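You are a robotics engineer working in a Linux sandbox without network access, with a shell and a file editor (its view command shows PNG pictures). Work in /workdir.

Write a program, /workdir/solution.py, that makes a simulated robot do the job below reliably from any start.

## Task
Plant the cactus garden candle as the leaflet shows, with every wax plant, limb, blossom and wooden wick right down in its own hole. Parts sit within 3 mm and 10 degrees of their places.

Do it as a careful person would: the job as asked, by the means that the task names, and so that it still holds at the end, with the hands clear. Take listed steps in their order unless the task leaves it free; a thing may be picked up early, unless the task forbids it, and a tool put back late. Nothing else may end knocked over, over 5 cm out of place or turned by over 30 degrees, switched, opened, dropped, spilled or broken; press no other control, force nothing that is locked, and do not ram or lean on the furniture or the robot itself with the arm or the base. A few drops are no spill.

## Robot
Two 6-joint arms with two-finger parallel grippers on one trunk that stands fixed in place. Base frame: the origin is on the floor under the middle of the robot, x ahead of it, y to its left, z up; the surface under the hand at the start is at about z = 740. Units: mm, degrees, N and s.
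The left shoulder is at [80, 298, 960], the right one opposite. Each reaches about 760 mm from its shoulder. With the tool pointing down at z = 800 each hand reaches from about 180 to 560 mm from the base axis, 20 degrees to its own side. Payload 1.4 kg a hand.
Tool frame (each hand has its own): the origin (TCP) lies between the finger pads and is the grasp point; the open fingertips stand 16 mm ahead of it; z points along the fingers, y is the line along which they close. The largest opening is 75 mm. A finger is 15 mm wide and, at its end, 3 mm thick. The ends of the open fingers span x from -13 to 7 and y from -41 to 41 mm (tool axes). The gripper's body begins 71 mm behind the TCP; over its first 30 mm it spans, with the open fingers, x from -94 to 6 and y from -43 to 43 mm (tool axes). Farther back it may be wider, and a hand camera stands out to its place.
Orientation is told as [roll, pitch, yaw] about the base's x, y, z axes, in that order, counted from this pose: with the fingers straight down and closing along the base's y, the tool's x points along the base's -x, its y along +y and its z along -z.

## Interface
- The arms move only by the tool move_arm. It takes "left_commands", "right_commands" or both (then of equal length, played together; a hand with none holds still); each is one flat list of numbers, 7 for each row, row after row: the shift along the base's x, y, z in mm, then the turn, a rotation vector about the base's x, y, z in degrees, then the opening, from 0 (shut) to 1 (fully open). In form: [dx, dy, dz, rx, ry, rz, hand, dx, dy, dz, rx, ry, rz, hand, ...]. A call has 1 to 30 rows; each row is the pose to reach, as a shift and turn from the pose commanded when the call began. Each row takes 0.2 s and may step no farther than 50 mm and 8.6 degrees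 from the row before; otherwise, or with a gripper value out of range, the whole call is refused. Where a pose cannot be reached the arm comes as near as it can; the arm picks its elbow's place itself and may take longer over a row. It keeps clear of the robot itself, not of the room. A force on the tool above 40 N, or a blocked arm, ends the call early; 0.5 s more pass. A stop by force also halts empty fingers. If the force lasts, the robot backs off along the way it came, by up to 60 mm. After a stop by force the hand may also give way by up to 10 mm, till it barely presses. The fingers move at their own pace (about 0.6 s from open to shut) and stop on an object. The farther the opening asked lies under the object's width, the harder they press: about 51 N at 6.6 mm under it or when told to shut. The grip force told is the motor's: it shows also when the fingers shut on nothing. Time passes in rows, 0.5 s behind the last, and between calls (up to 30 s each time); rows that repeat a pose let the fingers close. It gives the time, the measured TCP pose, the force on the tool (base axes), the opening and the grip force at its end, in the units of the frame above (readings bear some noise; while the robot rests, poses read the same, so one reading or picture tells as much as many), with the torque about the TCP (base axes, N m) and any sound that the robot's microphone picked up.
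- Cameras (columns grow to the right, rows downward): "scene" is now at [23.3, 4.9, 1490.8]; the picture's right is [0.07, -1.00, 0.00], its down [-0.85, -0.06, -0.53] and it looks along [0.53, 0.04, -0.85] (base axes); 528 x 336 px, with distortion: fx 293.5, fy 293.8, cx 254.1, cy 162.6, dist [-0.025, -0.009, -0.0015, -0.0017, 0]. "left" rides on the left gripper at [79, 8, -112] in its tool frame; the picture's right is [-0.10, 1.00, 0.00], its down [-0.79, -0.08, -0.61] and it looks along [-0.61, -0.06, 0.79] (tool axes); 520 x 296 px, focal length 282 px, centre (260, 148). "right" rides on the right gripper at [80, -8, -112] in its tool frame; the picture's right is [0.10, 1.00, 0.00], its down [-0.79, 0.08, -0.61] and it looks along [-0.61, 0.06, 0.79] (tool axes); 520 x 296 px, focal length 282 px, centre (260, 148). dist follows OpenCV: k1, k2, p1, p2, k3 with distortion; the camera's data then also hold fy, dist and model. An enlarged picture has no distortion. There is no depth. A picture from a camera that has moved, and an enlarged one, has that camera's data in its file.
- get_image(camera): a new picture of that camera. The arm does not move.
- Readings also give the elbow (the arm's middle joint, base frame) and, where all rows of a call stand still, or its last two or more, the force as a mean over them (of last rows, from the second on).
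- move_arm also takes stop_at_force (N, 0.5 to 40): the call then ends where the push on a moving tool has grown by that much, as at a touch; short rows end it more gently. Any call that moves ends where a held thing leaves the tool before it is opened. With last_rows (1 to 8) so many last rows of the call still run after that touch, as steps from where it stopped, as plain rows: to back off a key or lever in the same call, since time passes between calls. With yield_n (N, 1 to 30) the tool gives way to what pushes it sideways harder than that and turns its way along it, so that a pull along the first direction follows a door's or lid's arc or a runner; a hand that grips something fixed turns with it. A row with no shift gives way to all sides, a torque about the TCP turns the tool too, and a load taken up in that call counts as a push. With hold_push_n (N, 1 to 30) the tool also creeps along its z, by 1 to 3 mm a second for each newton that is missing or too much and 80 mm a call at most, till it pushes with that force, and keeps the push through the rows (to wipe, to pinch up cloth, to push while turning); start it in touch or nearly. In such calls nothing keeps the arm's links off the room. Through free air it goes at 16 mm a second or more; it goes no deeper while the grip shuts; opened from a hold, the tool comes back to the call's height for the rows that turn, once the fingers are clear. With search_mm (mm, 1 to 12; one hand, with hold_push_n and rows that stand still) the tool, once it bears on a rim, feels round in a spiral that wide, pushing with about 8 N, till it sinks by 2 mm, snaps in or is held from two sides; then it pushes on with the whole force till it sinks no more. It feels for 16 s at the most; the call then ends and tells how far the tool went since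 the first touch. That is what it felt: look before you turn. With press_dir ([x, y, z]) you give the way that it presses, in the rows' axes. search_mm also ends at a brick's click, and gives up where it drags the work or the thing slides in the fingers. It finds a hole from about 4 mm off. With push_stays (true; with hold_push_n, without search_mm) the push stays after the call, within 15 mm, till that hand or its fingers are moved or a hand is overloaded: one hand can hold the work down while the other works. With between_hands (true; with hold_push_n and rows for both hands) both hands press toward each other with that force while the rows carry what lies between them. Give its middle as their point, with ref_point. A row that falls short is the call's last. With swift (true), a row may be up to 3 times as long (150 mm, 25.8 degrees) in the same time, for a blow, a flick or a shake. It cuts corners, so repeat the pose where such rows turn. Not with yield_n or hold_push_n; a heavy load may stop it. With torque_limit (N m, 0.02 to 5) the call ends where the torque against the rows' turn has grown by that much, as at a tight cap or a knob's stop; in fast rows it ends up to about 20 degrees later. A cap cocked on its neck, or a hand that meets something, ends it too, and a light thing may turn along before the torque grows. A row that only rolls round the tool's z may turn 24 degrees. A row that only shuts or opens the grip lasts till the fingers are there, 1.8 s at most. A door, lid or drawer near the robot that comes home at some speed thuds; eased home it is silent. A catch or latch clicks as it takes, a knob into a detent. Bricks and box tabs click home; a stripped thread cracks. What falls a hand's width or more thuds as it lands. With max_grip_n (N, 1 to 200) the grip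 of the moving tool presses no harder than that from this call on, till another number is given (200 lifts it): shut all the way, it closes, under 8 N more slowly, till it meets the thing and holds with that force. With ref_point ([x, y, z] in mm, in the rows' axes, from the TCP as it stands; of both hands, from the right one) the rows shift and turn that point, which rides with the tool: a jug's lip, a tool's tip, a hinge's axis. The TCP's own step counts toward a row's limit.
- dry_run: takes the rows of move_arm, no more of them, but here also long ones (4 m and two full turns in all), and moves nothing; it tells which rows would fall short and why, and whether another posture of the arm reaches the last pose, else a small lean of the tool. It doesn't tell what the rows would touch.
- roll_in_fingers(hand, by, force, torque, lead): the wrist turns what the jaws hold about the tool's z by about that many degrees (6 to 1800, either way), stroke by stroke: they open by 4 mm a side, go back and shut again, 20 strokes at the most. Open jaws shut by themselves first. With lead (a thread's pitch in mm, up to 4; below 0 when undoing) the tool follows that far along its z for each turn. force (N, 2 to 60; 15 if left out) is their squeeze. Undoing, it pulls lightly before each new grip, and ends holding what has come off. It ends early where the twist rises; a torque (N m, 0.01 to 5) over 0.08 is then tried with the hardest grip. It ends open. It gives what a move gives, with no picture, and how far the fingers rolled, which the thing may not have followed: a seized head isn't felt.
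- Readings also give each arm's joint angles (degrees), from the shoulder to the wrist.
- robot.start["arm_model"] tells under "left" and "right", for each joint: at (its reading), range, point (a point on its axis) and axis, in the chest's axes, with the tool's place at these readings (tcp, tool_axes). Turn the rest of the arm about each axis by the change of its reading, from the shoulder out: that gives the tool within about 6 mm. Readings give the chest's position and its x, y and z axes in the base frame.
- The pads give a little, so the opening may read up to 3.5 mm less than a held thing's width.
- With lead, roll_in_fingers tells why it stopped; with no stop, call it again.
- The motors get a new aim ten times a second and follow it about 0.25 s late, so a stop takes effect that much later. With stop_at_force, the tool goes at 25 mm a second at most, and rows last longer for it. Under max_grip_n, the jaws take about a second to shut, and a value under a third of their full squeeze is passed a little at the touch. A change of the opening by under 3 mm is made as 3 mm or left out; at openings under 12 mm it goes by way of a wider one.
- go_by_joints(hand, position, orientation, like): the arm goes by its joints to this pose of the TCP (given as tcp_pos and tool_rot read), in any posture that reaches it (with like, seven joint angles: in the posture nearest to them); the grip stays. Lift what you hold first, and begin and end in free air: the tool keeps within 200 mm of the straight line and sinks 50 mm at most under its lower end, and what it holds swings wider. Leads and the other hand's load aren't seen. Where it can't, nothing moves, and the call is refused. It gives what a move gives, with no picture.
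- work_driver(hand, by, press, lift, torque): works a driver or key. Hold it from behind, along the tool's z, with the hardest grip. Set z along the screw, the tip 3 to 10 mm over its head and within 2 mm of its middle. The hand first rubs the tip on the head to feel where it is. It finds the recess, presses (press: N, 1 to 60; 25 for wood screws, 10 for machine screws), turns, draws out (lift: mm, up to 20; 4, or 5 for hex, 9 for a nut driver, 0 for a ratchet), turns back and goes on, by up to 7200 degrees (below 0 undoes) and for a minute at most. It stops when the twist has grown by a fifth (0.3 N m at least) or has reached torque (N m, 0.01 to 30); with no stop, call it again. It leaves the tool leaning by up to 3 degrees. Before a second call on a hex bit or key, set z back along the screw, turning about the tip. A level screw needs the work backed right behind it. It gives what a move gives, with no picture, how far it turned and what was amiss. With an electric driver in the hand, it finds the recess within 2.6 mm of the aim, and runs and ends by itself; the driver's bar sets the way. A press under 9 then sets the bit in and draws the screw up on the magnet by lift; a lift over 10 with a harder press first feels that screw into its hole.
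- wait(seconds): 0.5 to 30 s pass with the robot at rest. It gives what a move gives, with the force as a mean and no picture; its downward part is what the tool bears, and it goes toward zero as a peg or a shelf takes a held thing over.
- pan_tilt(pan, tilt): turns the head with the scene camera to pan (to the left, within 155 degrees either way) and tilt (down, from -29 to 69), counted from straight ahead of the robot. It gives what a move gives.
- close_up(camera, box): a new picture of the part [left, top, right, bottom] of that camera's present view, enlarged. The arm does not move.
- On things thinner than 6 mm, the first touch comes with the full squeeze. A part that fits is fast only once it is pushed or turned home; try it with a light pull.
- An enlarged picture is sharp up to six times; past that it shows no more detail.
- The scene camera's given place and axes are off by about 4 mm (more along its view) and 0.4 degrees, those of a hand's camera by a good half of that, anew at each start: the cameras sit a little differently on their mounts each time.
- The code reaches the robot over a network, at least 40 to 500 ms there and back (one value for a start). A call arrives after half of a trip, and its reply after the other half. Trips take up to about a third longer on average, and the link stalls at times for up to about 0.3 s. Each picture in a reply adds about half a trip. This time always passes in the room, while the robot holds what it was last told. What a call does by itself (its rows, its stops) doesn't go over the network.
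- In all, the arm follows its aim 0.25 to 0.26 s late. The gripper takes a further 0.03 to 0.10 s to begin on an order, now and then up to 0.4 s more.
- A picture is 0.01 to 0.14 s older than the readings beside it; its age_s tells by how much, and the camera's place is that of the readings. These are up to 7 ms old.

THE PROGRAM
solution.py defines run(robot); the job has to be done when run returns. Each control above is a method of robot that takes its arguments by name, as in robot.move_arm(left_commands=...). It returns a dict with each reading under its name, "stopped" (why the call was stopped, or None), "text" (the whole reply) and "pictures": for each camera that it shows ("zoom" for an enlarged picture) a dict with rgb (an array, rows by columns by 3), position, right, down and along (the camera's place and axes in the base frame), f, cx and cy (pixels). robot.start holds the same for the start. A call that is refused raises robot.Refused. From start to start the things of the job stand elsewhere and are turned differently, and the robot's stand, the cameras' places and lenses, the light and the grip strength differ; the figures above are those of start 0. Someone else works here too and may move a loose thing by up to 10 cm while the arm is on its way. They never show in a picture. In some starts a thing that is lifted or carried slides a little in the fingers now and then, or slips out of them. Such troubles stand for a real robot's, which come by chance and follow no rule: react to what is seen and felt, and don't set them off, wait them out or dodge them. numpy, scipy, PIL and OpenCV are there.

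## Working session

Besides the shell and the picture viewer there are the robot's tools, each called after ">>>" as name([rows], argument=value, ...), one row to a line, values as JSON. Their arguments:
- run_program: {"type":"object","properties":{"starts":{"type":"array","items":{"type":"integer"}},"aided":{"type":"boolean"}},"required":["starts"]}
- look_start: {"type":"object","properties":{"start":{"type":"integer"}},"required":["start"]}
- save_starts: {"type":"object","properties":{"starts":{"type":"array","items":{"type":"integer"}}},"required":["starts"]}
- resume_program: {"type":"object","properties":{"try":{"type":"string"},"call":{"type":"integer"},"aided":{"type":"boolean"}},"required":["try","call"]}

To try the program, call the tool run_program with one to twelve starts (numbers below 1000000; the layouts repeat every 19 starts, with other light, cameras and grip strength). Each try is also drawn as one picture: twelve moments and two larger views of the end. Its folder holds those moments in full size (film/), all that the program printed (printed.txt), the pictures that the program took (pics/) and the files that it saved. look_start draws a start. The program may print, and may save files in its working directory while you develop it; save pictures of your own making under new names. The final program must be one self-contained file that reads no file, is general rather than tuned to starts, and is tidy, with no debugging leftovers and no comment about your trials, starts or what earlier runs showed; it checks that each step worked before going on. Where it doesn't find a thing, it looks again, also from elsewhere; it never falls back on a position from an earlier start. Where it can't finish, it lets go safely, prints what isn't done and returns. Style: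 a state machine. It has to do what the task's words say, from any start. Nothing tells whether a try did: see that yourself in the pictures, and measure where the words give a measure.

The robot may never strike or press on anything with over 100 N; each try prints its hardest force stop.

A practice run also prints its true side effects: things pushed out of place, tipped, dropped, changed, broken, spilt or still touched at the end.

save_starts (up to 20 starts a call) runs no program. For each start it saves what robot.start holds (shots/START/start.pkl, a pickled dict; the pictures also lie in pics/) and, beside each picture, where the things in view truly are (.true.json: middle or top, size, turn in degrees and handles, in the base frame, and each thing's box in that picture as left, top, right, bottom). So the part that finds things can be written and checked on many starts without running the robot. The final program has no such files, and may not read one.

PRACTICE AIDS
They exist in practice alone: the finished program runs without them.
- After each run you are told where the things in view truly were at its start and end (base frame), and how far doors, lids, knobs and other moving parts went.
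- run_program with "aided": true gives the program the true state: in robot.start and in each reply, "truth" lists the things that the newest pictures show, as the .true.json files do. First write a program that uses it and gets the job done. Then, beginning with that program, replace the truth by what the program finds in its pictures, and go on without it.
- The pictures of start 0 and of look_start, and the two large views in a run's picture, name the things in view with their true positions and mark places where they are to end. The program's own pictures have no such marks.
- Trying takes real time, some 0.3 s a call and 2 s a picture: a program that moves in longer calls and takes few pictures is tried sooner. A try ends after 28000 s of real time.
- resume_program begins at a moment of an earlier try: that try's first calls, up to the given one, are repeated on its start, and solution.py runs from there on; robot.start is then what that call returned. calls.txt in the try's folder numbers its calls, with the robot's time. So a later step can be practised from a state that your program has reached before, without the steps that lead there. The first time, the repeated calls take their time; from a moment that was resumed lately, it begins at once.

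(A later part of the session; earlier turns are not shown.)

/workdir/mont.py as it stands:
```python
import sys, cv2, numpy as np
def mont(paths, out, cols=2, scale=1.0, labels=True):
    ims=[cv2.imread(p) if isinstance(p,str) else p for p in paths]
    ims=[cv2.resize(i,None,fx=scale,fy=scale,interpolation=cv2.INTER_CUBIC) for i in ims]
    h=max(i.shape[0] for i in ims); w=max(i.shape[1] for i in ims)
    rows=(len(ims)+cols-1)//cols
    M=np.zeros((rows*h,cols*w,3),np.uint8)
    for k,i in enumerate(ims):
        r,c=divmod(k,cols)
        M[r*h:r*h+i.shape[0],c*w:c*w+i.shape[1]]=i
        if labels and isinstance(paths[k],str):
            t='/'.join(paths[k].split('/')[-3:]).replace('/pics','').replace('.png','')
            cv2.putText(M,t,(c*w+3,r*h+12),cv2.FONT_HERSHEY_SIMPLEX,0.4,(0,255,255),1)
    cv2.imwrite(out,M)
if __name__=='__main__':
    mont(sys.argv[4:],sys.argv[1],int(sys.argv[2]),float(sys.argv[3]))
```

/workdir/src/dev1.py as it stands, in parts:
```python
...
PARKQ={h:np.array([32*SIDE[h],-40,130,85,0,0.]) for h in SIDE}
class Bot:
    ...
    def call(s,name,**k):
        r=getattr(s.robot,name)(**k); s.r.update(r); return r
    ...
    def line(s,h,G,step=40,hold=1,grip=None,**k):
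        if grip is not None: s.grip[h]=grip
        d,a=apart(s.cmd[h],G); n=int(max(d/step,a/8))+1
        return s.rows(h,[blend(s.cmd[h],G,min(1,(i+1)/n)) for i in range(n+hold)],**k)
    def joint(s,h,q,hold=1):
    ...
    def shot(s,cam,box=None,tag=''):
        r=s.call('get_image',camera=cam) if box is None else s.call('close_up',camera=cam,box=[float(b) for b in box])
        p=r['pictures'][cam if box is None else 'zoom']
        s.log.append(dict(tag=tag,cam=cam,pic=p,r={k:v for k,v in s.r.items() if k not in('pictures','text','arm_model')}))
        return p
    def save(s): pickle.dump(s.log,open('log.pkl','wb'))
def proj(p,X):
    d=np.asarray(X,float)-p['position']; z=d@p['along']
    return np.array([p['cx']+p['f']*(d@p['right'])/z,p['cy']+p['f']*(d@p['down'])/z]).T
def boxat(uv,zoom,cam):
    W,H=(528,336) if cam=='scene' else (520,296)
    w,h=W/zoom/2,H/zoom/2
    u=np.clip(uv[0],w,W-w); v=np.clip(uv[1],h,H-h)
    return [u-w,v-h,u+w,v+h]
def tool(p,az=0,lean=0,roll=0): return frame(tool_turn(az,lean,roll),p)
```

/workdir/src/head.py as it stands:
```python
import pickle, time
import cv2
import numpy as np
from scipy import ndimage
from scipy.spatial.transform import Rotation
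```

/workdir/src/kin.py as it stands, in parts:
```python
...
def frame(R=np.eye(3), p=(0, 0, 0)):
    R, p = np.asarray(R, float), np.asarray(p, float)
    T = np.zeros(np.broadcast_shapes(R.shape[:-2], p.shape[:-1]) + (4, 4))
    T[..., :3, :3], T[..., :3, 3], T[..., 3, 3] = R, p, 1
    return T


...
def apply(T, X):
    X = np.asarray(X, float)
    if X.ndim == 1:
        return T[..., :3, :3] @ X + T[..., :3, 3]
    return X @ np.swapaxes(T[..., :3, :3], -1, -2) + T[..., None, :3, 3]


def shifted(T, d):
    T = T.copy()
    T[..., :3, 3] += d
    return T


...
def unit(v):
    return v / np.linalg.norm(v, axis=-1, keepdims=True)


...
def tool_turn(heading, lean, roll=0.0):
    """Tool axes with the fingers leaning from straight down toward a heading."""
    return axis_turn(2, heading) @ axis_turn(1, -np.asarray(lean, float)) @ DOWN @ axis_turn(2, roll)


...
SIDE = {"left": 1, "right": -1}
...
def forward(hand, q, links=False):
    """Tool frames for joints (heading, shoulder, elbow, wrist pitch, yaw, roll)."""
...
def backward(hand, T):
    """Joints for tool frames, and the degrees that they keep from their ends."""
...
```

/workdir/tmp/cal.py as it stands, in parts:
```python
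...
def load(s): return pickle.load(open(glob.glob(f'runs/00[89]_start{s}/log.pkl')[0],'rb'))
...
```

View /workdir/tmp/a.png

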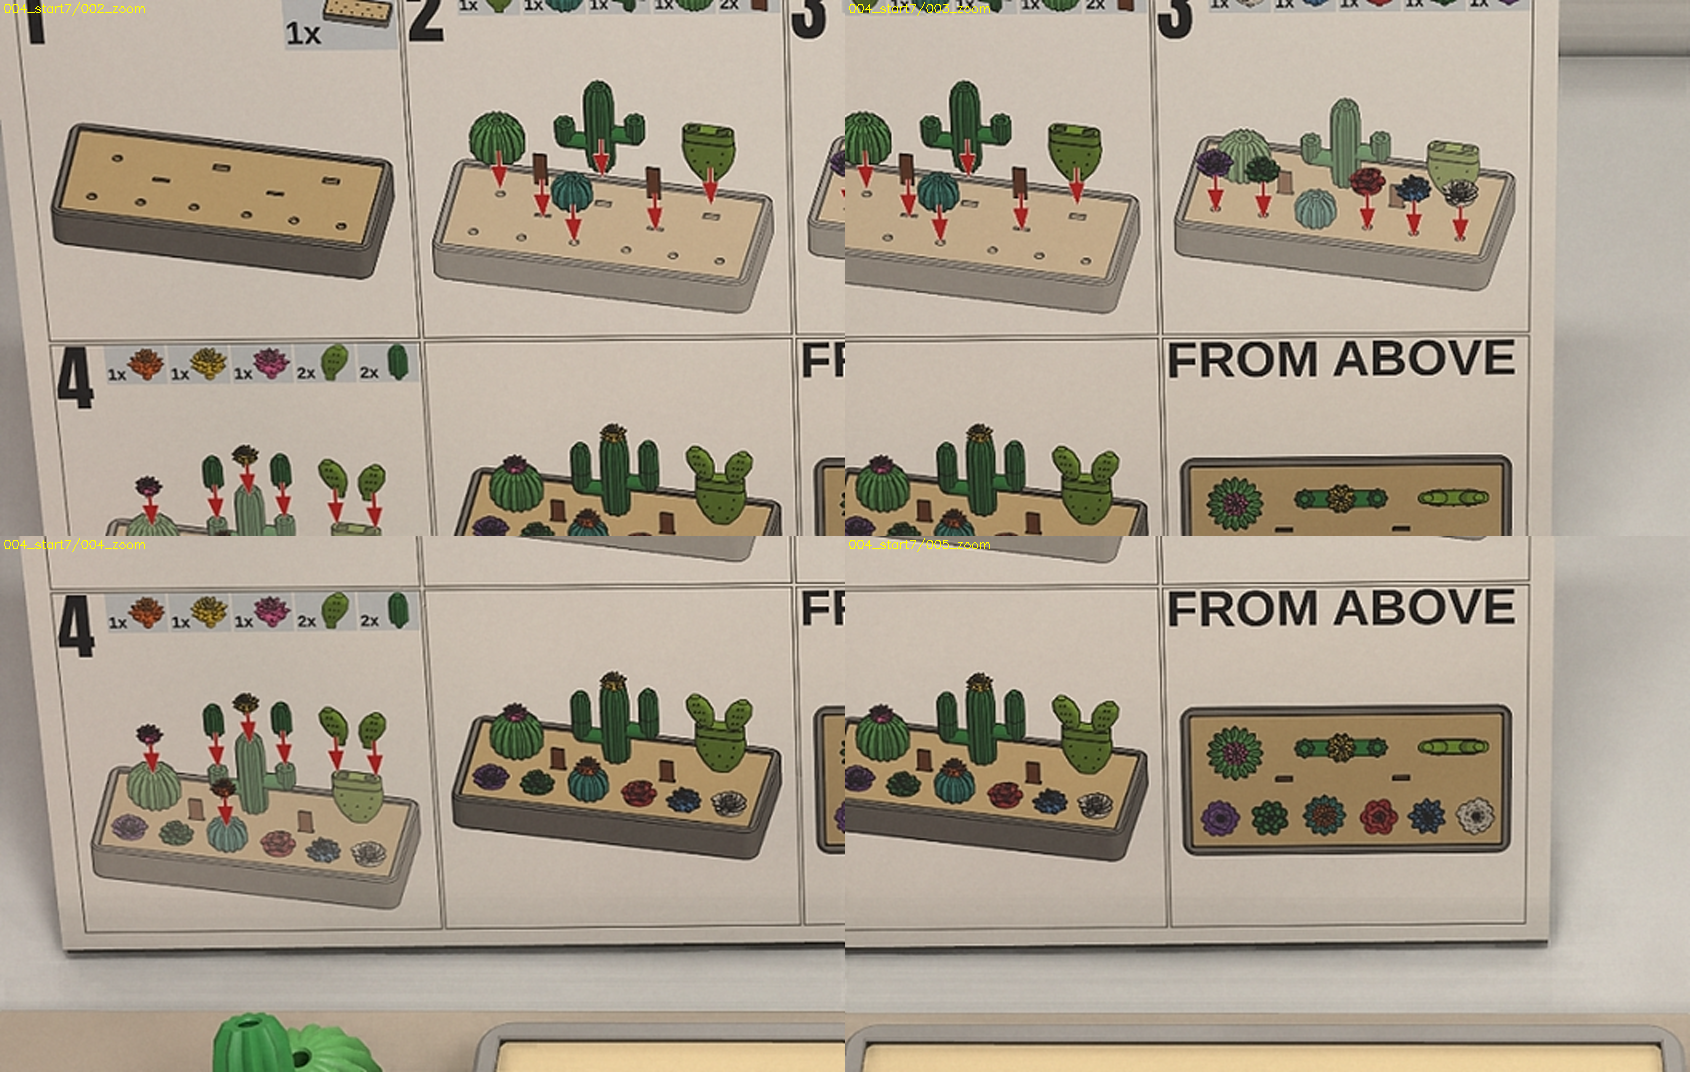

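```bash
cd /workdir && python -c "
import pickle,cv2,numpy as np
from mont import mont
L=pickle.load(open('runs/006_start5/log.pkl','rb'))
for i,l in enumerate(L): print(i,l.get('cam'),l['tag'] if isinstance(l.get('tag'),str) else l.get('tag'), l['pic']['f'] if 'pic' in l else '')
ims=[l['pic']['rgb'][...,::-1] for l in L if 'pic' in l and l['pic']['f']>400]
print(len(ims))
mont([np.ascontiguousarray(i[::-1,::-1]) for i in ims[:20]],'tmp/a.png',4,0.9)
"; cat runs/006_start5/solution.py | tail -40
```

```text
0 scene {'name': 'purple rosette', 'centre': [547.0, -284.0, 763.0], 'size': [29.0, 29.0, 27.0], 'yaw': 151.0, 'tilt': 0, 'foot_top_z': [749.0, 776.0]} 1434.2
1 scene {'name': 'cactus arm', 'centre': [518.0, -219.0, 769.0], 'size': [17.0, 17.0, 40.0], 'yaw': 130.0, 'tilt': 0, 'foot_top_z': [749.0, 789.0]} 1438.8
2 scene {'name': 'orange blossom', 'centre': [515.0, -167.0, 760.0], 'size': [22.0, 22.0, 22.0], 'yaw': 11.0, 'tilt': 0, 'foot_top_z': [749.0, 771.0]} 1441.3
3 scene {'name': 'cactus arm', 'centre': [660.0, -158.0, 769.0], 'size': [17.0, 17.0, 40.0], 'yaw': 102.0, 'tilt': 0, 'foot_top_z': [749.0, 789.0]} 1443.8
4 scene {'name': 'white rosette', 'centre': [383.0, -151.0, 762.0], 'size': [29.0, 29.0, 27.0], 'yaw': -122.0, 'tilt': 0, 'foot_top_z': [749.0, 776.0]} 1431.6
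5 scene {'name': 'large cactus pad', 'centre': [603.0, -120.0, 785.0], 'size': [48.0, 14.0, 62.0], 'yaw': 0.0, 'tilt': 0, 'foot_top_z': [754.0, 816.0]} 1446.2
6 scene {'name': 'yellow blossom', 'centre': [439.0, -78.0, 760.0], 'size': [22.0, 22.0, 22.0], 'yaw': -12.0, 'tilt': 0, 'foot_top_z': [749.0, 771.0]} 1441.3
7 scene {'name': 'green rosette', 'centre': [411.0, 95.0, 762.0], 'size': [29.0, 29.0, 27.0], 'yaw': -33.0, 'tilt': 0, 'foot_top_z': [749.0, 776.0]} 1441.3
8 scene {'name': 'small cactus pad', 'centre': [508.0, 275.0, 774.0], 'size': [25.0, 10.0, 41.0], 'yaw': -90.0, 'tilt': 0, 'foot_top_z': [754.0, 795.0]} 1441.3
9 scene {'name': 'large barrel cactus', 'centre': [603.0, 280.0, 777.0], 'size': [48.0, 48.0, 47.0], 'yaw': -90.0, 'tilt': 0, 'foot_top_z': [754.0, 801.0]} 1445.0
10 scene {'name': 'blue rosette', 'centre': [417.0, 318.0, 762.0], 'size': [29.0, 29.0, 26.0], 'yaw': 18.0, 'tilt': 0, 'foot_top_z': [749.0, 775.0]} 1429.2
11 scene {'name': 'small cactus pad', 'centre': [508.0, 350.0, 774.0], 'size': [25.0, 10.0, 41.0], 'yaw': -90.0, 'tilt': 0, 'foot_top_z': [754.0, 795.0]} 1435.7
12 scene {'name': 'tall cactus trunk', 'centre': [603.0, 355.0, 802.0], 'size': [81.0, 26.0, 96.0], 'yaw': 0.0, 'tilt': 0, 'foot_top_z': [754.0, 850.0]} 1438.8
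13 scene {'name': 'pink blossom', 'centre': [540.0, 388.0, 760.0], 'size': [22.0, 22.0, 22.0], 'yaw': -13.0, 'tilt': 180, 'foot_top_z': [749.0, 771.0]} 1432.7
14 scene {'name': 'red rosette', 'centre': [521.0, 484.0, 754.0], 'size': [29.0, 29.0, 27.0], 'yaw': 134.0, 'tilt': 0, 'foot_top_z': [740.0, 767.0]} 1416.0
15 scene {'name': 'small barrel cactus', 'centre': [697.0, 529.0, 758.0], 'size': [36.0, 36.0, 37.0], 'yaw': 91.0, 'tilt': 180, 'foot_top_z': [740.0, 777.0]} 1422.1
16 right {'name': 'purple rosette', 'centre': [547.0, -284.0, 763.0], 'size': [29.0, 29.0, 27.0], 'yaw': 151.0, 'tilt': 0, 'foot_top_z': [749.0, 776.0]} 282.0
17 right {'name': 'purple rosette', 'centre': [547.0, -284.0, 763.0], 'size': [29.0, 29.0, 27.0], 'yaw': 151.0, 'tilt': 0, 'foot_top_z': [749.0, 776.0]} 987.4
18 right {'name': 'cactus arm', 'centre': [518.0, -219.0, 769.0], 'size': [17.0, 17.0, 40.0], 'yaw': 130.0, 'tilt': 0, 'foot_top_z': [749.0, 789.0]} 282.0
19 right {'name': 'cactus arm', 'centre': [518.0, -219.0, 769.0], 'size': [17.0, 17.0, 40.0], 'yaw': 130.0, 'tilt': 0, 'foot_top_z': [749.0, 789.0]} 986.6
20 right {'name': 'orange blossom', 'centre': [515.0, -167.0, 760.0], 'size': [22.0, 22.0, 22.0], 'yaw': 11.0, 'tilt': 0, 'foot_top_z': [749.0, 771.0]} 282.0
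21 right {'name': 'orange blossom', 'centre': [515.0, -167.0, 760.0], 'size': [22.0, 22.0, 22.0], 'yaw': 11.0, 'tilt': 0, 'foot_top_z': [749.0, 771.0]} 986.6
22 right {'name': 'cactus arm', 'centre': [660.0, -158.0, 769.0], 'size': [17.0, 17.0, 40.0], 'yaw': 102.0, 'tilt': 0, 'foot_top_z': [749.0, 789.0]} 282.0
23 right {'name': 'cactus arm', 'centre': [660.0, -158.0, 769.0], 'size': [17.0, 17.0, 40.0], 'yaw': 102.0, 'tilt': 0, 'foot_top_z': [749.0, 789.0]} 986.7
24 right {'name': 'white rosette', 'centre': [383.0, -151.0, 762.0], 'size': [29.0, 29.0, 27.0], 'yaw': -122.0, 'tilt': 0, 'foot_top_z': [749.0, 776.0]} 282.0
25 right {'name': 'white rosette', 'centre': [383.0, -151.0, 762.0], 'size': [29.0, 29.0, 27.0], 'yaw': -122.0, 'tilt': 0, 'foot_top_z': [749.0, 776.0]} 986.6
26 right {'name': 'large cactus pad', 'centre': [603.0, -120.0, 785.0], 'size': [48.0, 14.0, 62.0], 'yaw': 0.0, 'tilt': 0, 'foot_top_z': [754.0, 816.0]} 282.0
27 right {'name': 'large cactus pad', 'centre': [603.0, -120.0, 785.0], 'size': [48.0, 14.0, 62.0], 'yaw': 0.0, 'tilt': 0, 'foot_top_z': [754.0, 816.0]} 986.6
28 right {'name': 'yellow blossom', 'centre': [439.0, -78.0, 760.0], 'size': [22.0, 22.0, 22.0], 'yaw': -12.0, 'tilt': 0, 'foot_top_z': [749.0, 771.0]} 282.0
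29 right {'name': 'yellow blossom', 'centre': [439.0, -78.0, 760.0], 'size': [22.0, 22.0, 22.0], 'yaw': -12.0, 'tilt': 0, 'foot_top_z': [749.0, 771.0]} 986.6
30 left {'name': 'green rosette', 'centre': [411.0, 95.0, 762.0], 'size': [29.0, 29.0, 27.0], 'yaw': -33.0, 'tilt': 0, 'foot_top_z': [749.0, 776.0]} 282.0
31 left {'name': 'green rosette', 'centre': [411.0, 95.0, 762.0], 'size': [29.0, 29.0, 27.0], 'yaw': -33.0, 'tilt': 0, 'foot_top_z': [749.0, 776.0]} 986.6
32 left {'name': 'small cactus pad', 'centre': [508.0, 275.0, 774.0], 'size': [25.0, 10.0, 41.0], 'yaw': -90.0, 'tilt': 0, 'foot_top_z': [754.0, 795.0]} 282.0
33 left {'name': 'small cactus pad', 'centre': [508.0, 275.0, 774.0], 'size': [25.0, 10.0, 41.0], 'yaw': -90.0, 'tilt': 0, 'foot_top_z': [754.0, 795.0]} 986.6
34 left {'name': 'large barrel cactus', 'centre': [603.0, 280.0, 777.0], 'size': [48.0, 48.0, 47.0], 'yaw': -90.0, 'tilt': 0, 'foot_top_z': [754.0, 801.0]} 282.0
35 left {'name': 'large barrel cactus', 'centre': [603.0, 280.0, 777.0], 'size': [48.0, 48.0, 47.0], 'yaw': -90.0, 'tilt': 0, 'foot_top_z': [754.0, 801.0]} 986.6
36 left {'name': 'blue rosette', 'centre': [417.0, 318.0, 762.0], 'size': [29.0, 29.0, 26.0], 'yaw': 18.0, 'tilt': 0, 'foot_top_z': [749.0, 775.0]} 282.0
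37 left {'name': 'blue rosette', 'centre': [417.0, 318.0, 762.0], 'size': [29.0, 29.0, 26.0], 'yaw': 18.0, 'tilt': 0, 'foot_top_z': [749.0, 775.0]} 986.6
38 left {'name': 'small cactus pad', 'centre': [508.0, 350.0, 774.0], 'size': [25.0, 10.0, 41.0], 'yaw': -90.0, 'tilt': 0, 'foot_top_z': [754.0, 795.0]} 282.0
39 left {'name': 'small cactus pad', 'centre': [508.0, 350.0, 774.0], 'size': [25.0, 10.0, 41.0], 'yaw': -90.0, 'tilt': 0, 'foot_top_z': [754.0, 795.0]} 986.7
40 left {'name': 'tall cactus trunk', 'centre': [603.0, 355.0, 802.0], 'size': [81.0, 26.0, 96.0], 'yaw': 0.0, 'tilt': 0, 'foot_top_z': [754.0, 850.0]} 282.0
41 left {'name': 'tall cactus trunk', 'centre': [603.0, 355.0, 802.0], 'size': [81.0, 26.0, 96.0], 'yaw': 0.0, 'tilt': 0, 'foot_top_z': [754.0, 850.0]} 704.9
42 left {'name': 'pink blossom', 'centre': [540.0, 388.0, 760.0], 'size': [22.0, 22.0, 22.0], 'yaw': -13.0, 'tilt': 180, 'foot_top_z': [749.0, 771.0]} 282.0
43 left {'name': 'pink blossom', 'centre': [540.0, 388.0, 760.0], 'size': [22.0, 22.0, 22.0], 'yaw': -13.0, 'tilt': 180, 'foot_top_z': [749.0, 771.0]} 986.7
44 left {'name': 'red rosette', 'centre': [521.0, 484.0, 754.0], 'size': [29.0, 29.0, 27.0], 'yaw': 134.0, 'tilt': 0, 'foot_top_z': [740.0, 767.0]} 282.0
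45 left {'name': 'red rosette', 'centre': [521.0, 484.0, 754.0], 'size': [29.0, 29.0, 27.0], 'yaw': 134.0, 'tilt': 0, 'foot_top_z': [740.0, 767.0]} 986.6
46 left {'name': 'small barrel cactus', 'centre': [697.0, 529.0, 758.0], 'size': [36.0, 36.0, 37.0], 'yaw': 91.0, 'tilt': 180, 'foot_top_z': [740.0, 777.0]} 282.0
47 left {'name': 'small barrel cactus', 'centre': [697.0, 529.0, 758.0], 'size': [36.0, 36.0, 37.0], 'yaw': 91.0, 'tilt': 180, 'foot_top_z': [740.0, 777.0]} 986.6
32
        for i in list(range(1,n+1))+[n]*hold: rows+=[*(d*i/n),*(w*i/n),s.grip[h]]
        r=s.call('move_arm',**{h+'_commands':[float(x) for x in rows]},**k)
        if r['stopped']: print('stopped',r['stopped'])
        return r
    def shot(s,cam,box=None,tag=''):
        r=s.call('get_image',camera=cam) if box is None else s.call('close_up',camera=cam,box=[float(b) for b in box])
        p=r['pictures'][cam if box is None else 'zoom']
        s.log.append(dict(tag=tag,cam=cam,pic=p,r={k:v for k,v in s.r.items() if k not in('pictures','text','arm_model')}))
        return p
    def save(s): pickle.dump(s.log,open('log.pkl','wb'))
def proj(p,X):
    d=np.asarray(X,float)-p['position']; z=d@p['along']
    return np.array([p['cx']+p['f']*(d@p['right'])/z,p['cy']+p['f']*(d@p['down'])/z]).T
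def boxat(uv,zoom,cam):
    W,H=(528,336) if cam=='scene' else (520,296)
    w,h=W/zoom/2,H/zoom/2
    u=np.clip(uv[0],w,W-w); v=np.clip(uv[1],h,H-h)
    return [u-w,v-h,u+w,v+h]
def run(robot):
    b=Bot(robot)
    tr={}
    for t in robot.start['truth']: tr[(t['name'],tuple(t['centre']))]=t
    b.call('pan_tilt',pan=0,tilt=52)
    b.move('left',tool([250,480,950],30,0)); b.move('right',tool([250,-480,950],-30,0))
    r=b.call('get_image',camera='scene'); p=r['pictures']['scene']
    for t in r['truth']: tr[(t['name'],tuple(t['centre']))]=t
    L=sorted(tr.values(),key=lambda t:t['centre'][1])
    for t in L:
        b.shot('scene',boxat(proj(p,t['centre']),6,'scene'),tag=t)
    for t in L:
        c=np.array(t['centre']); h='left' if c[1]>0 else 'right'
        sh=np.array([60,300 if h=='left' else -300])
        d=c[:2]-sh; az=np.degrees(np.arctan2(d[1],d[0])); u=d/np.linalg.norm(d)
        rr=max(np.linalg.norm(d)-90,270)
        G=tool([*(sh+u*rr),865],az,42)
        b.move(h,G)
        p=b.shot(h,tag=t)
        b.shot(h,boxat(proj(p,c),2.5 if 'trunk' in t['name'] else 3.5,h),tag=t)
        if h=='right' and (t is L[-1] or L[L.index(t)+1]['centre'][1]>0): b.move('right',tool([250,-480,950],-30,0))
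    b.save()
```

View /workdir/tmp/a.png

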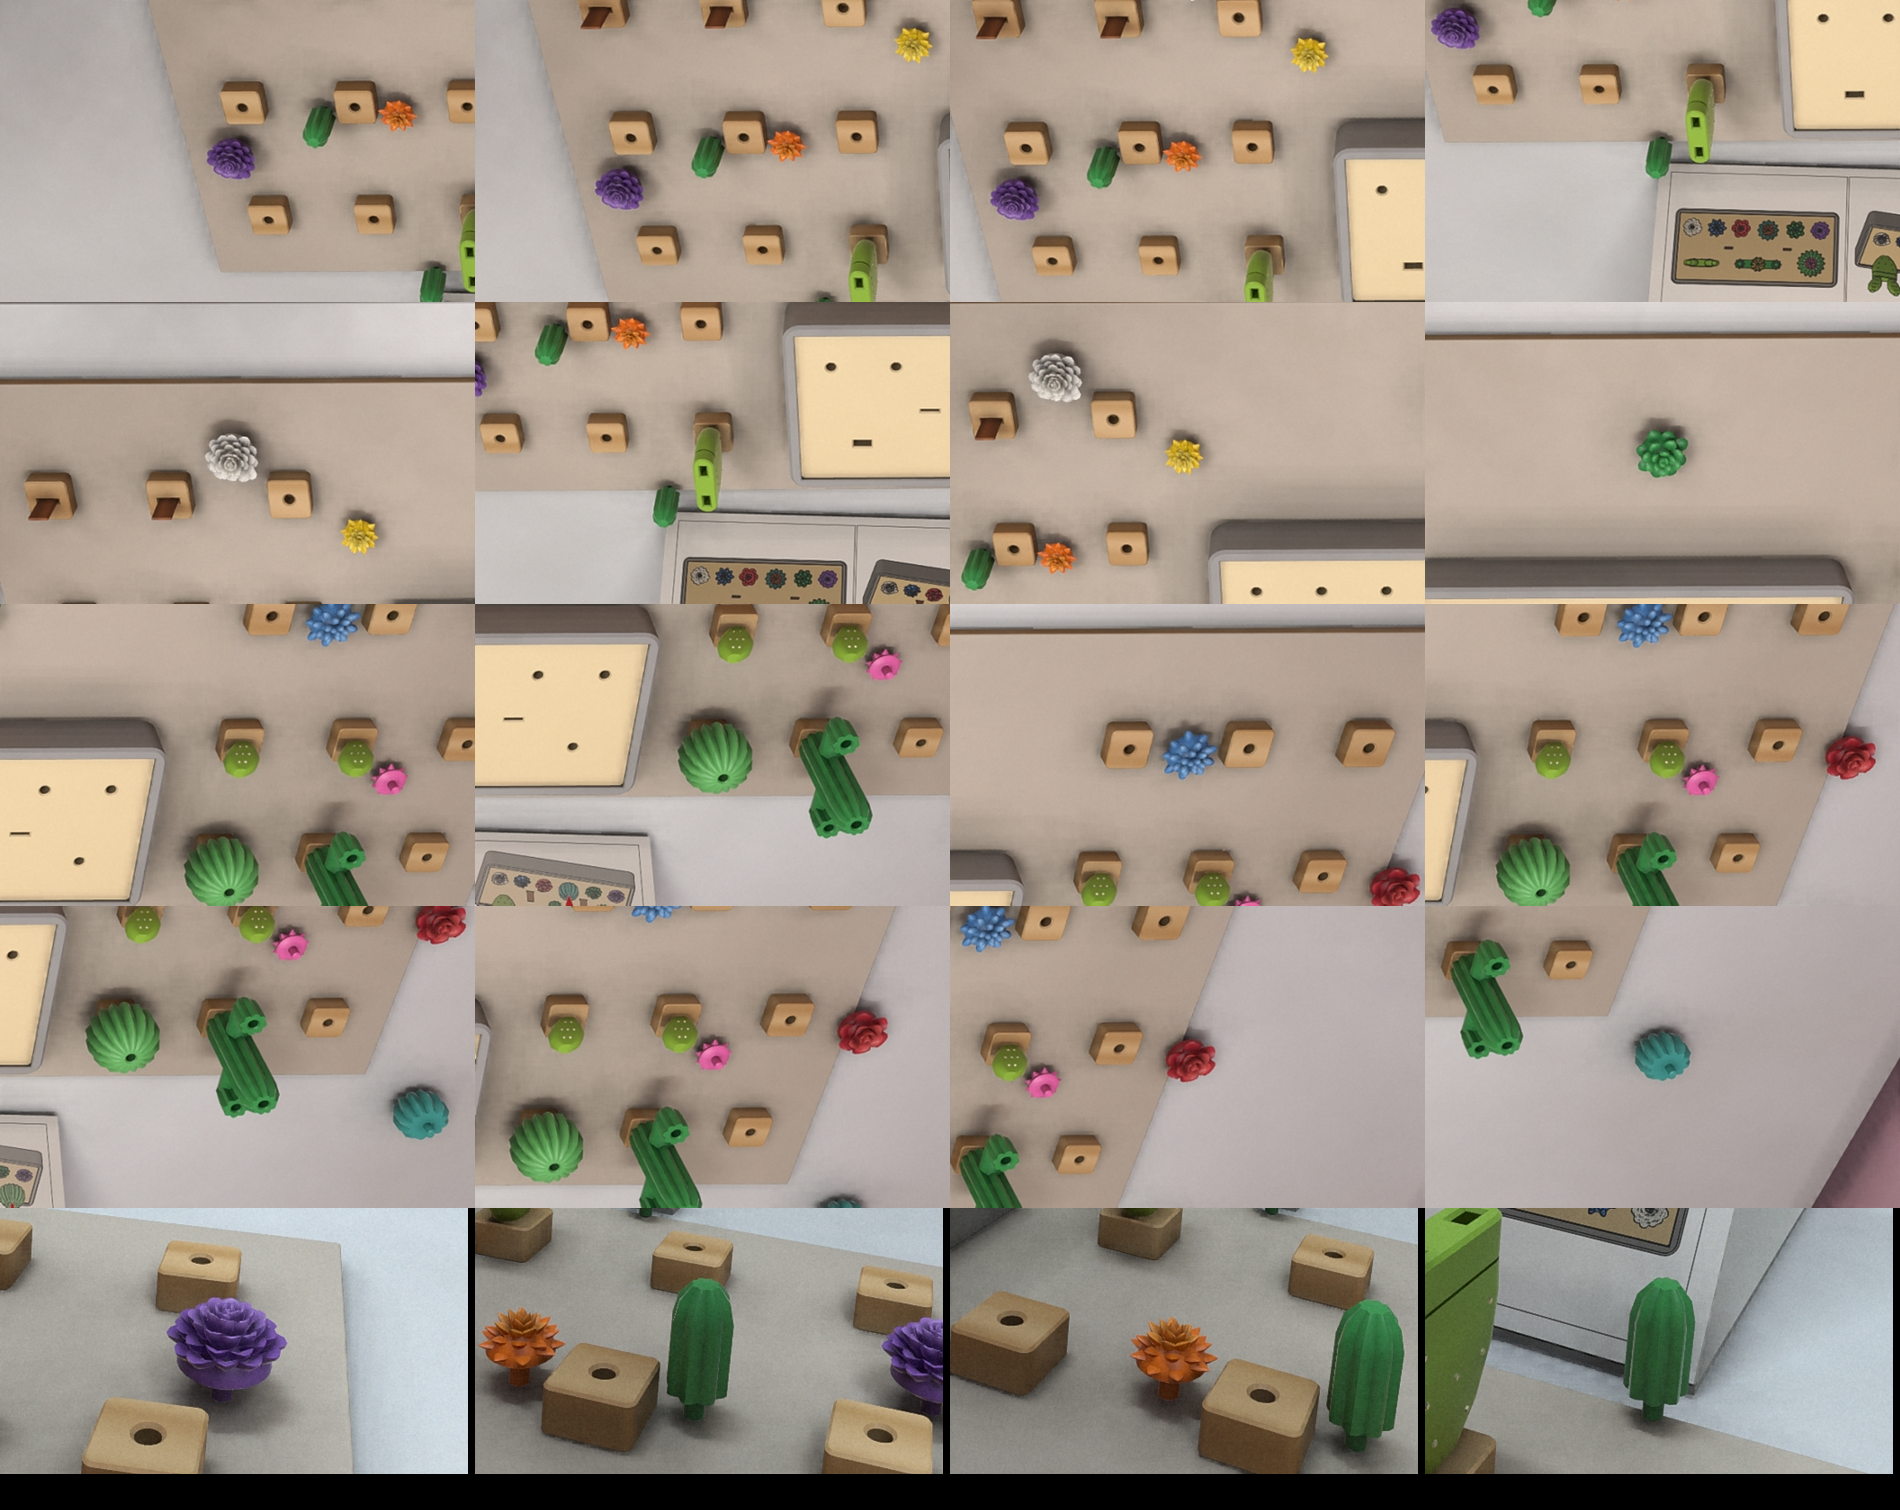

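```bash
cd /workdir && python -c "
import pickle,cv2,numpy as np
from mont import mont
L=pickle.load(open('runs/006_start5/log.pkl','rb'))
ims=[L[i]['pic']['rgb'][...,::-1] for i in (25,27,29,31,33,35,37,39,41,43,45,47)]
mont([np.ascontiguousarray(i[::-1,::-1]) for i in ims[:20]],'tmp/a.png',3,1.2)
"
```

```text
(no output)
```

View /workdir/tmp/a.png

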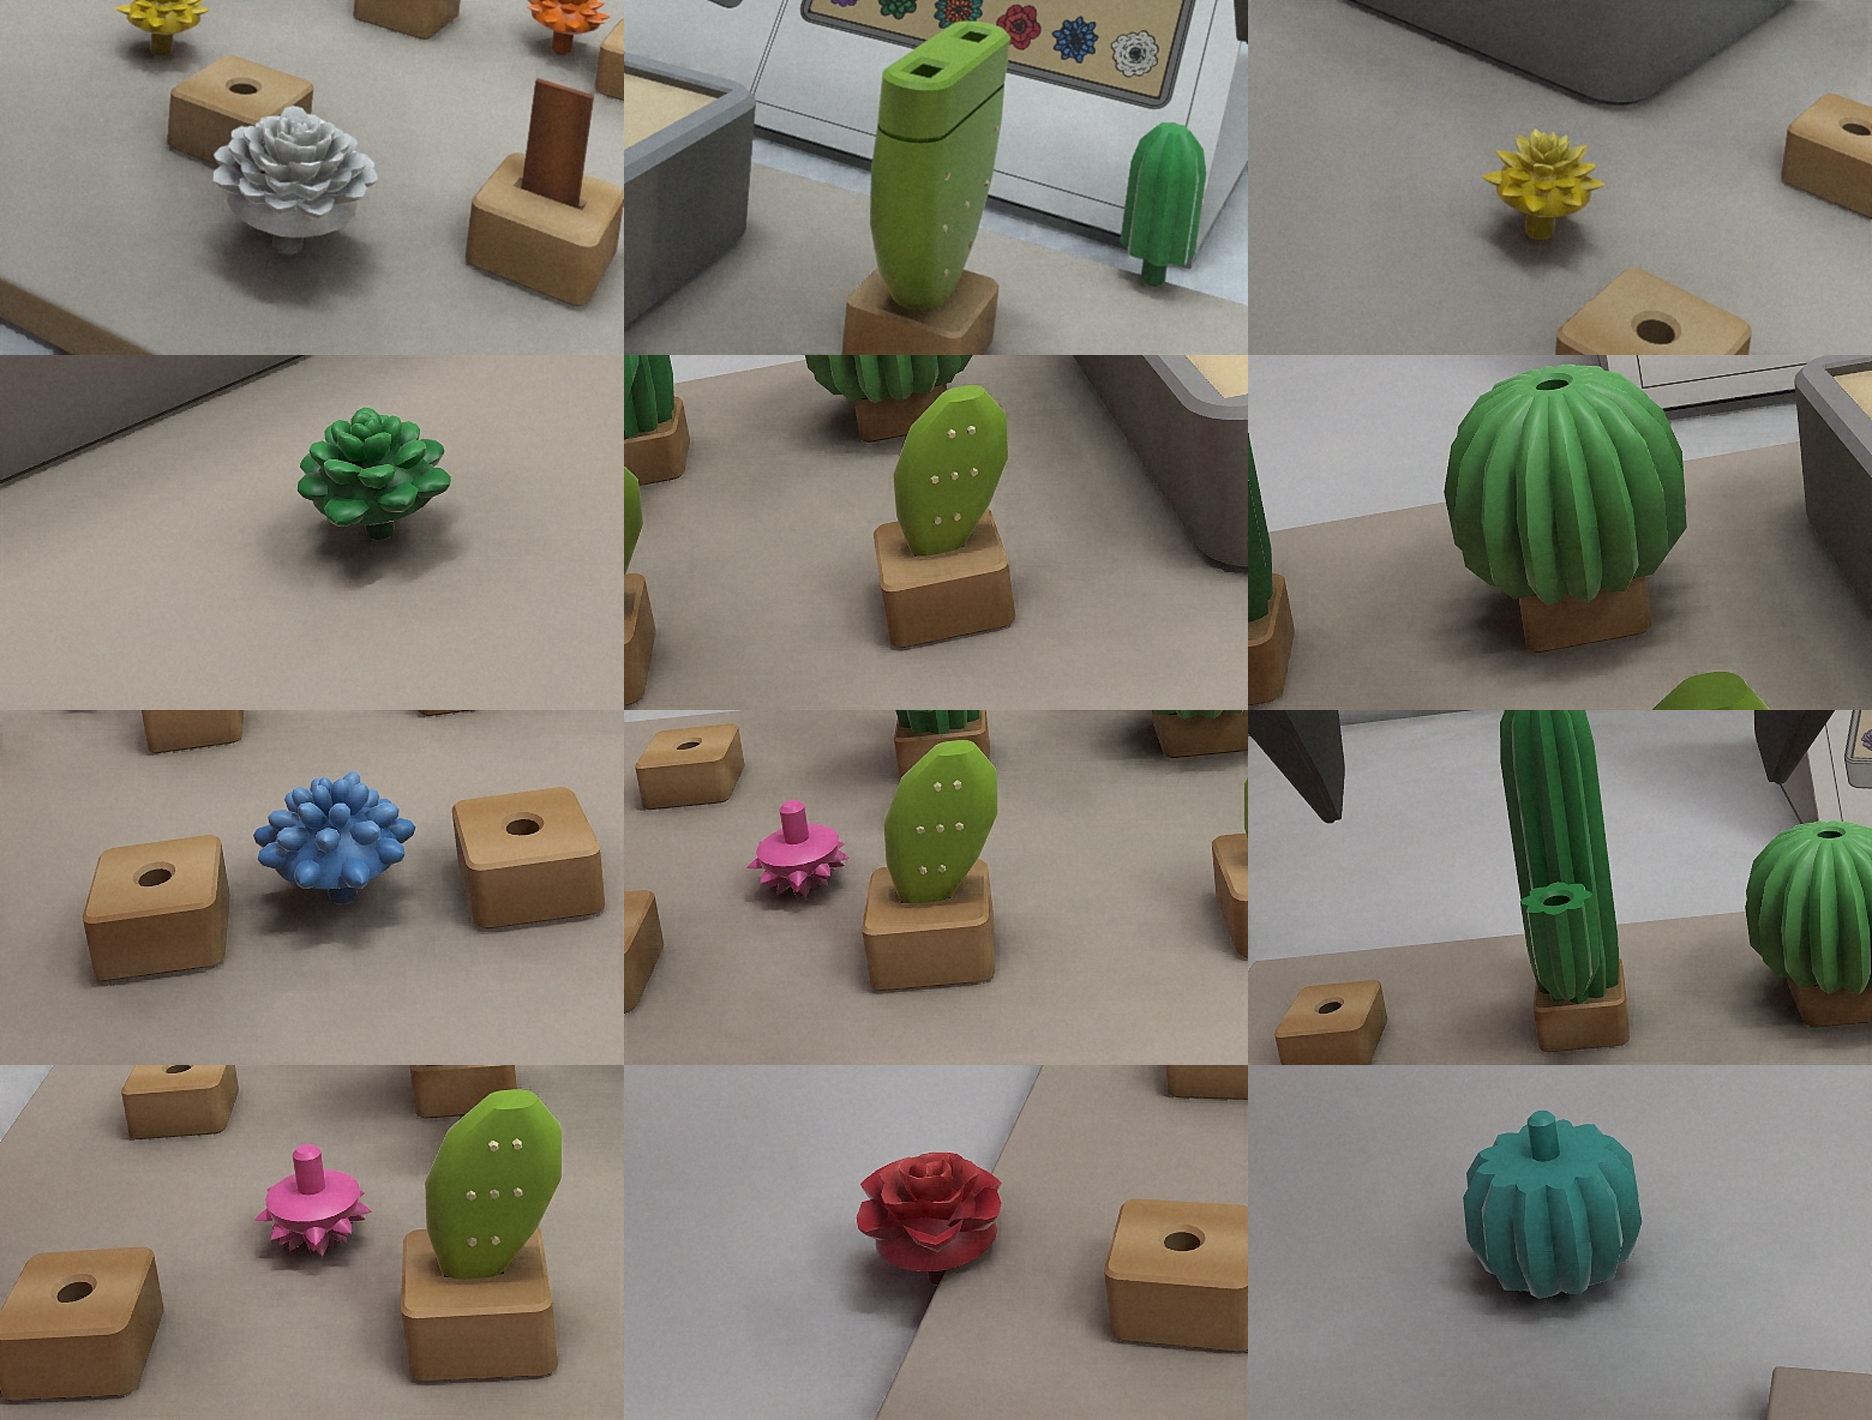

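```bash
cd /workdir && python -c "
import pickle,cv2,numpy as np,glob
from mont import mont
L=pickle.load(open('runs/010_start9/log.pkl','rb'))
for i,l in enumerate(L): print(i,l.get('cam'),l['tag'],l['pic']['f'],l['r']['left_finger_gap'],l['r']['right_finger_gap'])
mont([np.ascontiguousarray(l['pic']['rgb'][...,::-1]) for l in L][:16],'tmp/a.png',4,0.9)
for s in range(19):
    L=pickle.load(open(glob.glob(f'runs/00[89]_start{s}/log.pkl')[0],'rb'))
    print(s,L[-1]['C'])
"; sed -n '/^def run/,$p' runs/010_start9/solution.py
```

```text
0 left  282.0 75.0 75.0
1 left finger 789.6 75.0 75.0
2 left  282.0 75.0 0.0
3 left finger 789.6 75.0 0.0
4 left  282.0 75.0 75.0
5 left finger 789.6 75.0 75.0
6 left  282.0 75.0 0.0
7 left finger 789.2 75.0 0.0
8 right own 282.0 75.0 75.0
9 right ownz 704.9 75.0 75.0
10 right own 282.0 75.0 45.0
11 right ownz 704.9 75.0 45.0
12 right own 282.0 75.0 23.0
13 right ownz 704.9 75.0 23.0
14 right own 282.0 75.0 0.0
15 right ownz 704.9 75.0 0.0
16 scene  252.1 37.8 38.0
17 scene prox 748.6 37.8 38.0
0 [563.  80. 780.]
1 [613. -70. 780.]
2 [513.  80. 780.]
3 [613. -20. 780.]
4 [513. -70. 780.]
5 [563.  80. 780.]
6 [613.  80. 780.]
7 [513.  30. 780.]
8 [563. -20. 780.]
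9 [513. -20. 780.]
10 [613. -20. 780.]
11 [613. -20. 780.]
12 [ 513. -120.  780.]
13 [563. -20. 780.]
14 [613. -20. 780.]
15 [ 563. -120.  780.]
16 [563.  30. 780.]
17 [513. -70. 780.]
18 [563. -20. 780.]
def run(robot):
    import subprocess,os
    print(os.getcwd(), os.path.exists('/workdir/NOTES.md'))
    b=Bot(robot)
    for h in SIDE: print(backward(h,b.pose(h)),b.r[h+'_joint angles'])
    b.call('pan_tilt',pan=0,tilt=52)
    b.joint('left',PARKQ['left'])
    G=tool([560,-20,870],27,35); b.joint('right',G)
    print('err',b.pose('right')[:3,3]-G[:3,3],b.r['right_wrist_force'])
    for ax in (0,1,2):
        out=[]
        for d in [.5]*5+[-.5]*8+[.5]*3:
            G=shifted(G,np.eye(3)[ax]*d); b.rows('right',[G]); out.append(b.pose('right')[:3,3]-[560,-20,870])
        print(ax,np.array(out).T)
    b.call('wait',seconds=3); print(b.pose('right')[:3,3]-[560,-20,870])
    for k in range(8):
        G=shifted(G,[0,0,-3]); b.rows('right',[G]); print(b.pose('right')[:3,3]-G[:3,3],b.r['right_wrist_force'],b.r['t'])
    # finger views
    b.joint('right',tool([420,-130,930],0,0))
    b.joint('left',tool([420,130,930],-90,52))
    for az in (0,90):
        b.joint('right',tool([420,-130,930],az,0))
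        for g in (1,0):
            b.grip['right']=g; b.rows('right',[b.cmd['right']]*4)
            p=b.shot('left'); b.shot('left',boxat(proj(p,b.pose('right')[:3,3]+[0,0,30]),2.8,'left'),tag='finger')
            print('gap',b.r['right_finger_gap'])
    for g in (1,.6,.3,0):
        b.grip['right']=g; b.rows('right',[b.cmd['right']]*4); b.shot('right',tag='own'); b.shot('right',boxat([260,130],2.5,'right'),tag='ownz'); print('gap',b.r['right_finger_gap'])
    # proximity
    b.grip={'left':.5,'right':.5}
    b.joint('right',tool([400,-40,960],90,80,0))
    b.joint('left',tool([400,60,960],-90,80,90))
    for y in (30,10,-10,-20,-30,-40):
        G=tool([400,y,960],-90,80,90); r=b.line('left',G); print(y,b.pose('left')[:3,3],b.pose('right')[:3,3],b.r['left_wrist_force'])
    print(r['text'][-300:])
    p=b.shot('scene'); b.shot('scene',boxat(proj(p,[400,-40,960]),3,'scene'),tag='prox')
    b.save()
```

View /workdir/tmp/a.png

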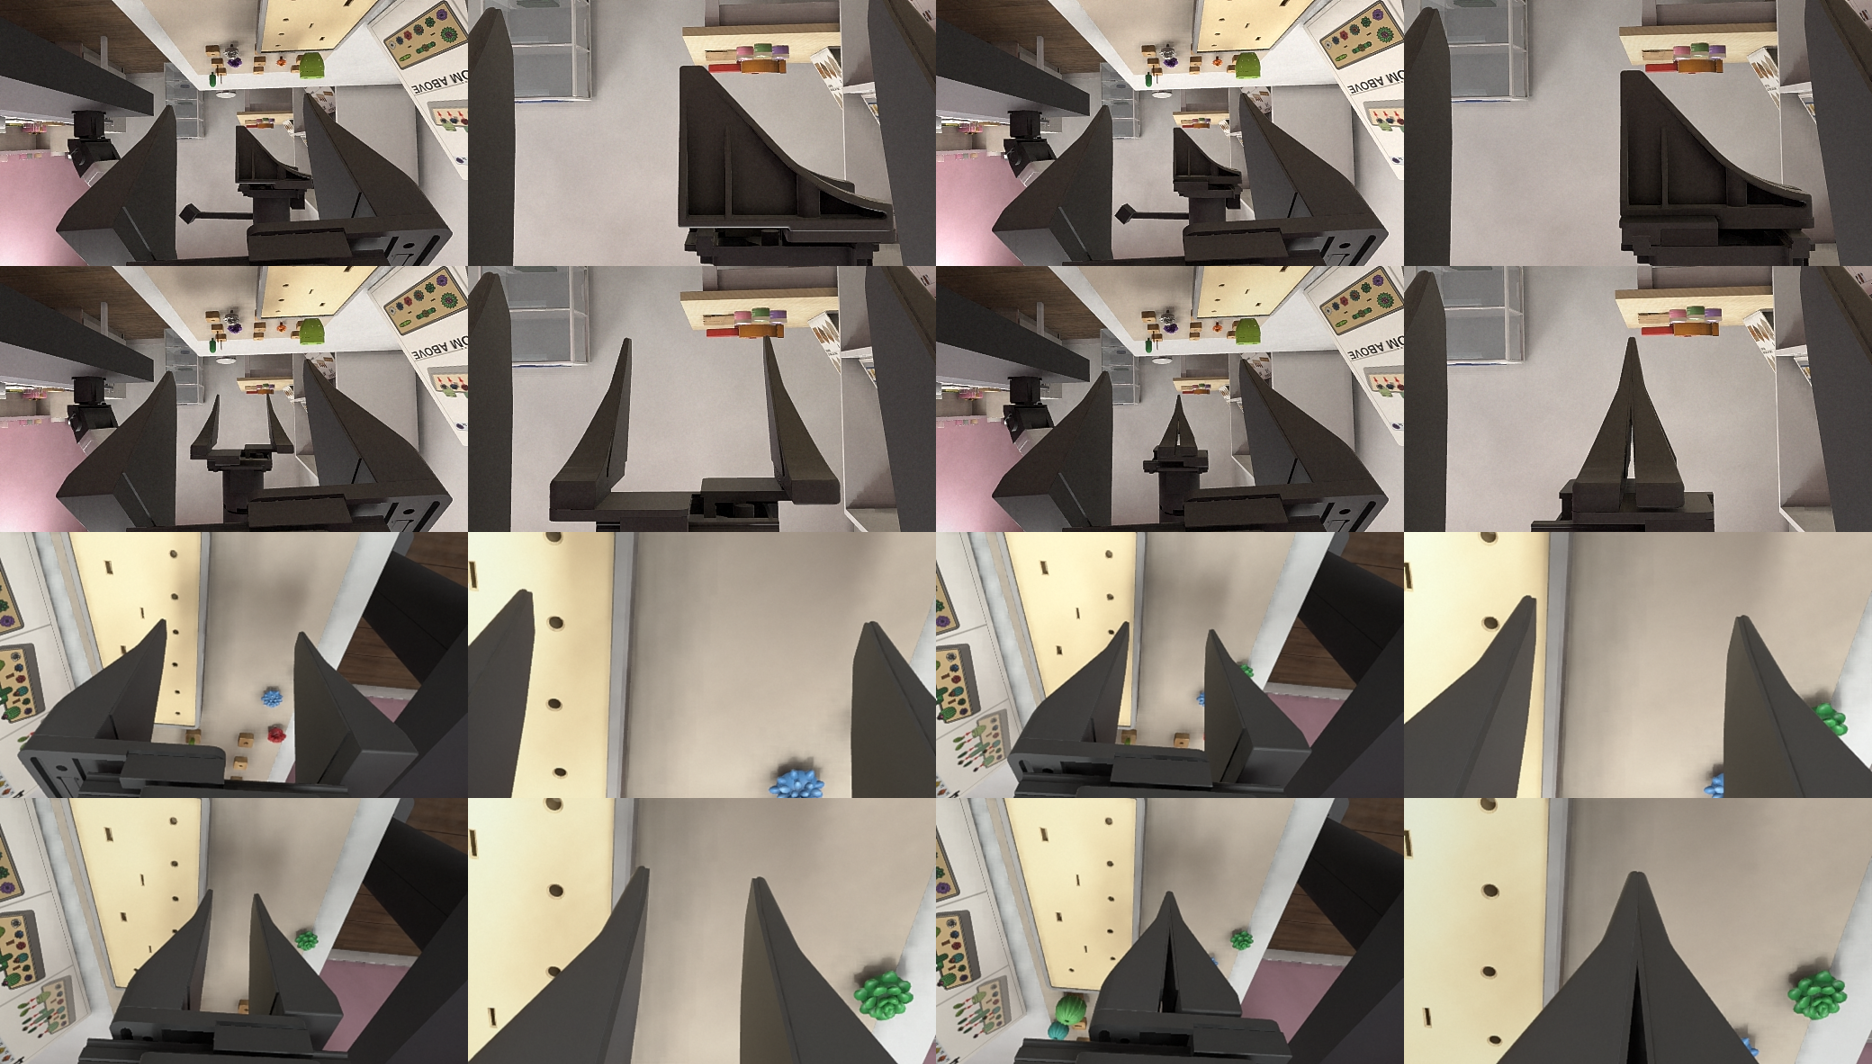

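```bash
cd /workdir && cat > tmp/e.py <<'EOF'
def gpts(T):
    P=[(x,y,16) for x in(-6,6) for y in(-41,41)]+[(x,y,-65) for x in(-94,6) for y in(-62,62)]+[(95,y,z) for y in(-22,22) for z in(-128,-98)]+[(x,y,-200) for x in(-90,0) for y in(-45,45)]
    return apply(T,np.array(P,float))
def run(robot):
    b=Bot(robot)
    C=np.array({9:[513,-20,781.],1:[613,-70,781.],16:[563,30,781.]}[int(__import__('os').getcwd().split('start')[-1])])
    b.call('pan_tilt',pan=0,tilt=52)
    for h in SIDE: b.joint(h,PARKQ[h])
    p=b.shot('scene',tag='wide')
    for dy in(-270,0,270):
        b.shot('scene',boxat(proj(p,C+[-50,dy,-10]),4,'scene'),tag='board')
    rng=np.random.default_rng(1)
    for h in SIDE:
        s=SIDE[h]; n=0
        while n<45:
            tgt=C+[rng.uniform(-40,40),s*rng.uniform(-80,150),0] if n%3<2 else C+[rng.uniform(-120,0),s*rng.uniform(200,320),-15]
            az=np.degrees(np.arctan2(tgt[1]-300*s,tgt[0]-60))+rng.uniform(-35,35)
            R=tool_turn(az,rng.uniform(-10,50),rng.uniform(-50,50) if n%4 else rng.uniform(-110,110))
            d=R@unit(np.array([-0.61,-0.06*s,0.79])+rng.uniform(0,0.45)*np.array([0.79,0,0.61]))
            if d[2]>-0.42: continue
            cam=tgt-d*rng.uniform(200,330)
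            T=frame(R,cam-R@[79,8*s,-112])
            P=gpts(T); q,m=backward(h,T)
            if m<5 or P[:,2].min()<865 or P[:,0].max()>C[0]+70 or P[:,0].min()<200 or (P[:,1]*s).min()<-150: continue
            q0=backward(h,b.cmd[h])[0]
            if min(gpts(A)[:,2].min() for A in forward(h,np.linspace(q0,q,12)))<855: continue
            b.joint(h,q); b.shot(h,tag='cal'); b.log[-1]['from']=q0; n+=1
            if n%9==0:
                for k in range(3):
                    q0=backward(h,b.cmd[h])[0]
                    b.line(h,shifted(T,rng.normal(0,4,3))); b.shot(h,tag='small'); b.log[-1]['from']=q0
        b.joint(h,PARKQ[h])
    if C[0]<520:
        h='right'
        for dy,dx in((-95,33),(-48,5),(-71,-31)):
            b.joint(h,tool(C+[dx+10,dy,55],20,0)); p=b.shot(h,tag='near')
            b.shot(h,boxat(proj(p,C+[dx,dy,0]),3.5,h),tag='nearz')
    b.log.append(dict(tag='C',C=C)); b.save()
EOF
cat src/head.py src/kin.py src/dev1.py tmp/e.py > solution.py
```

```text
(no output)
```

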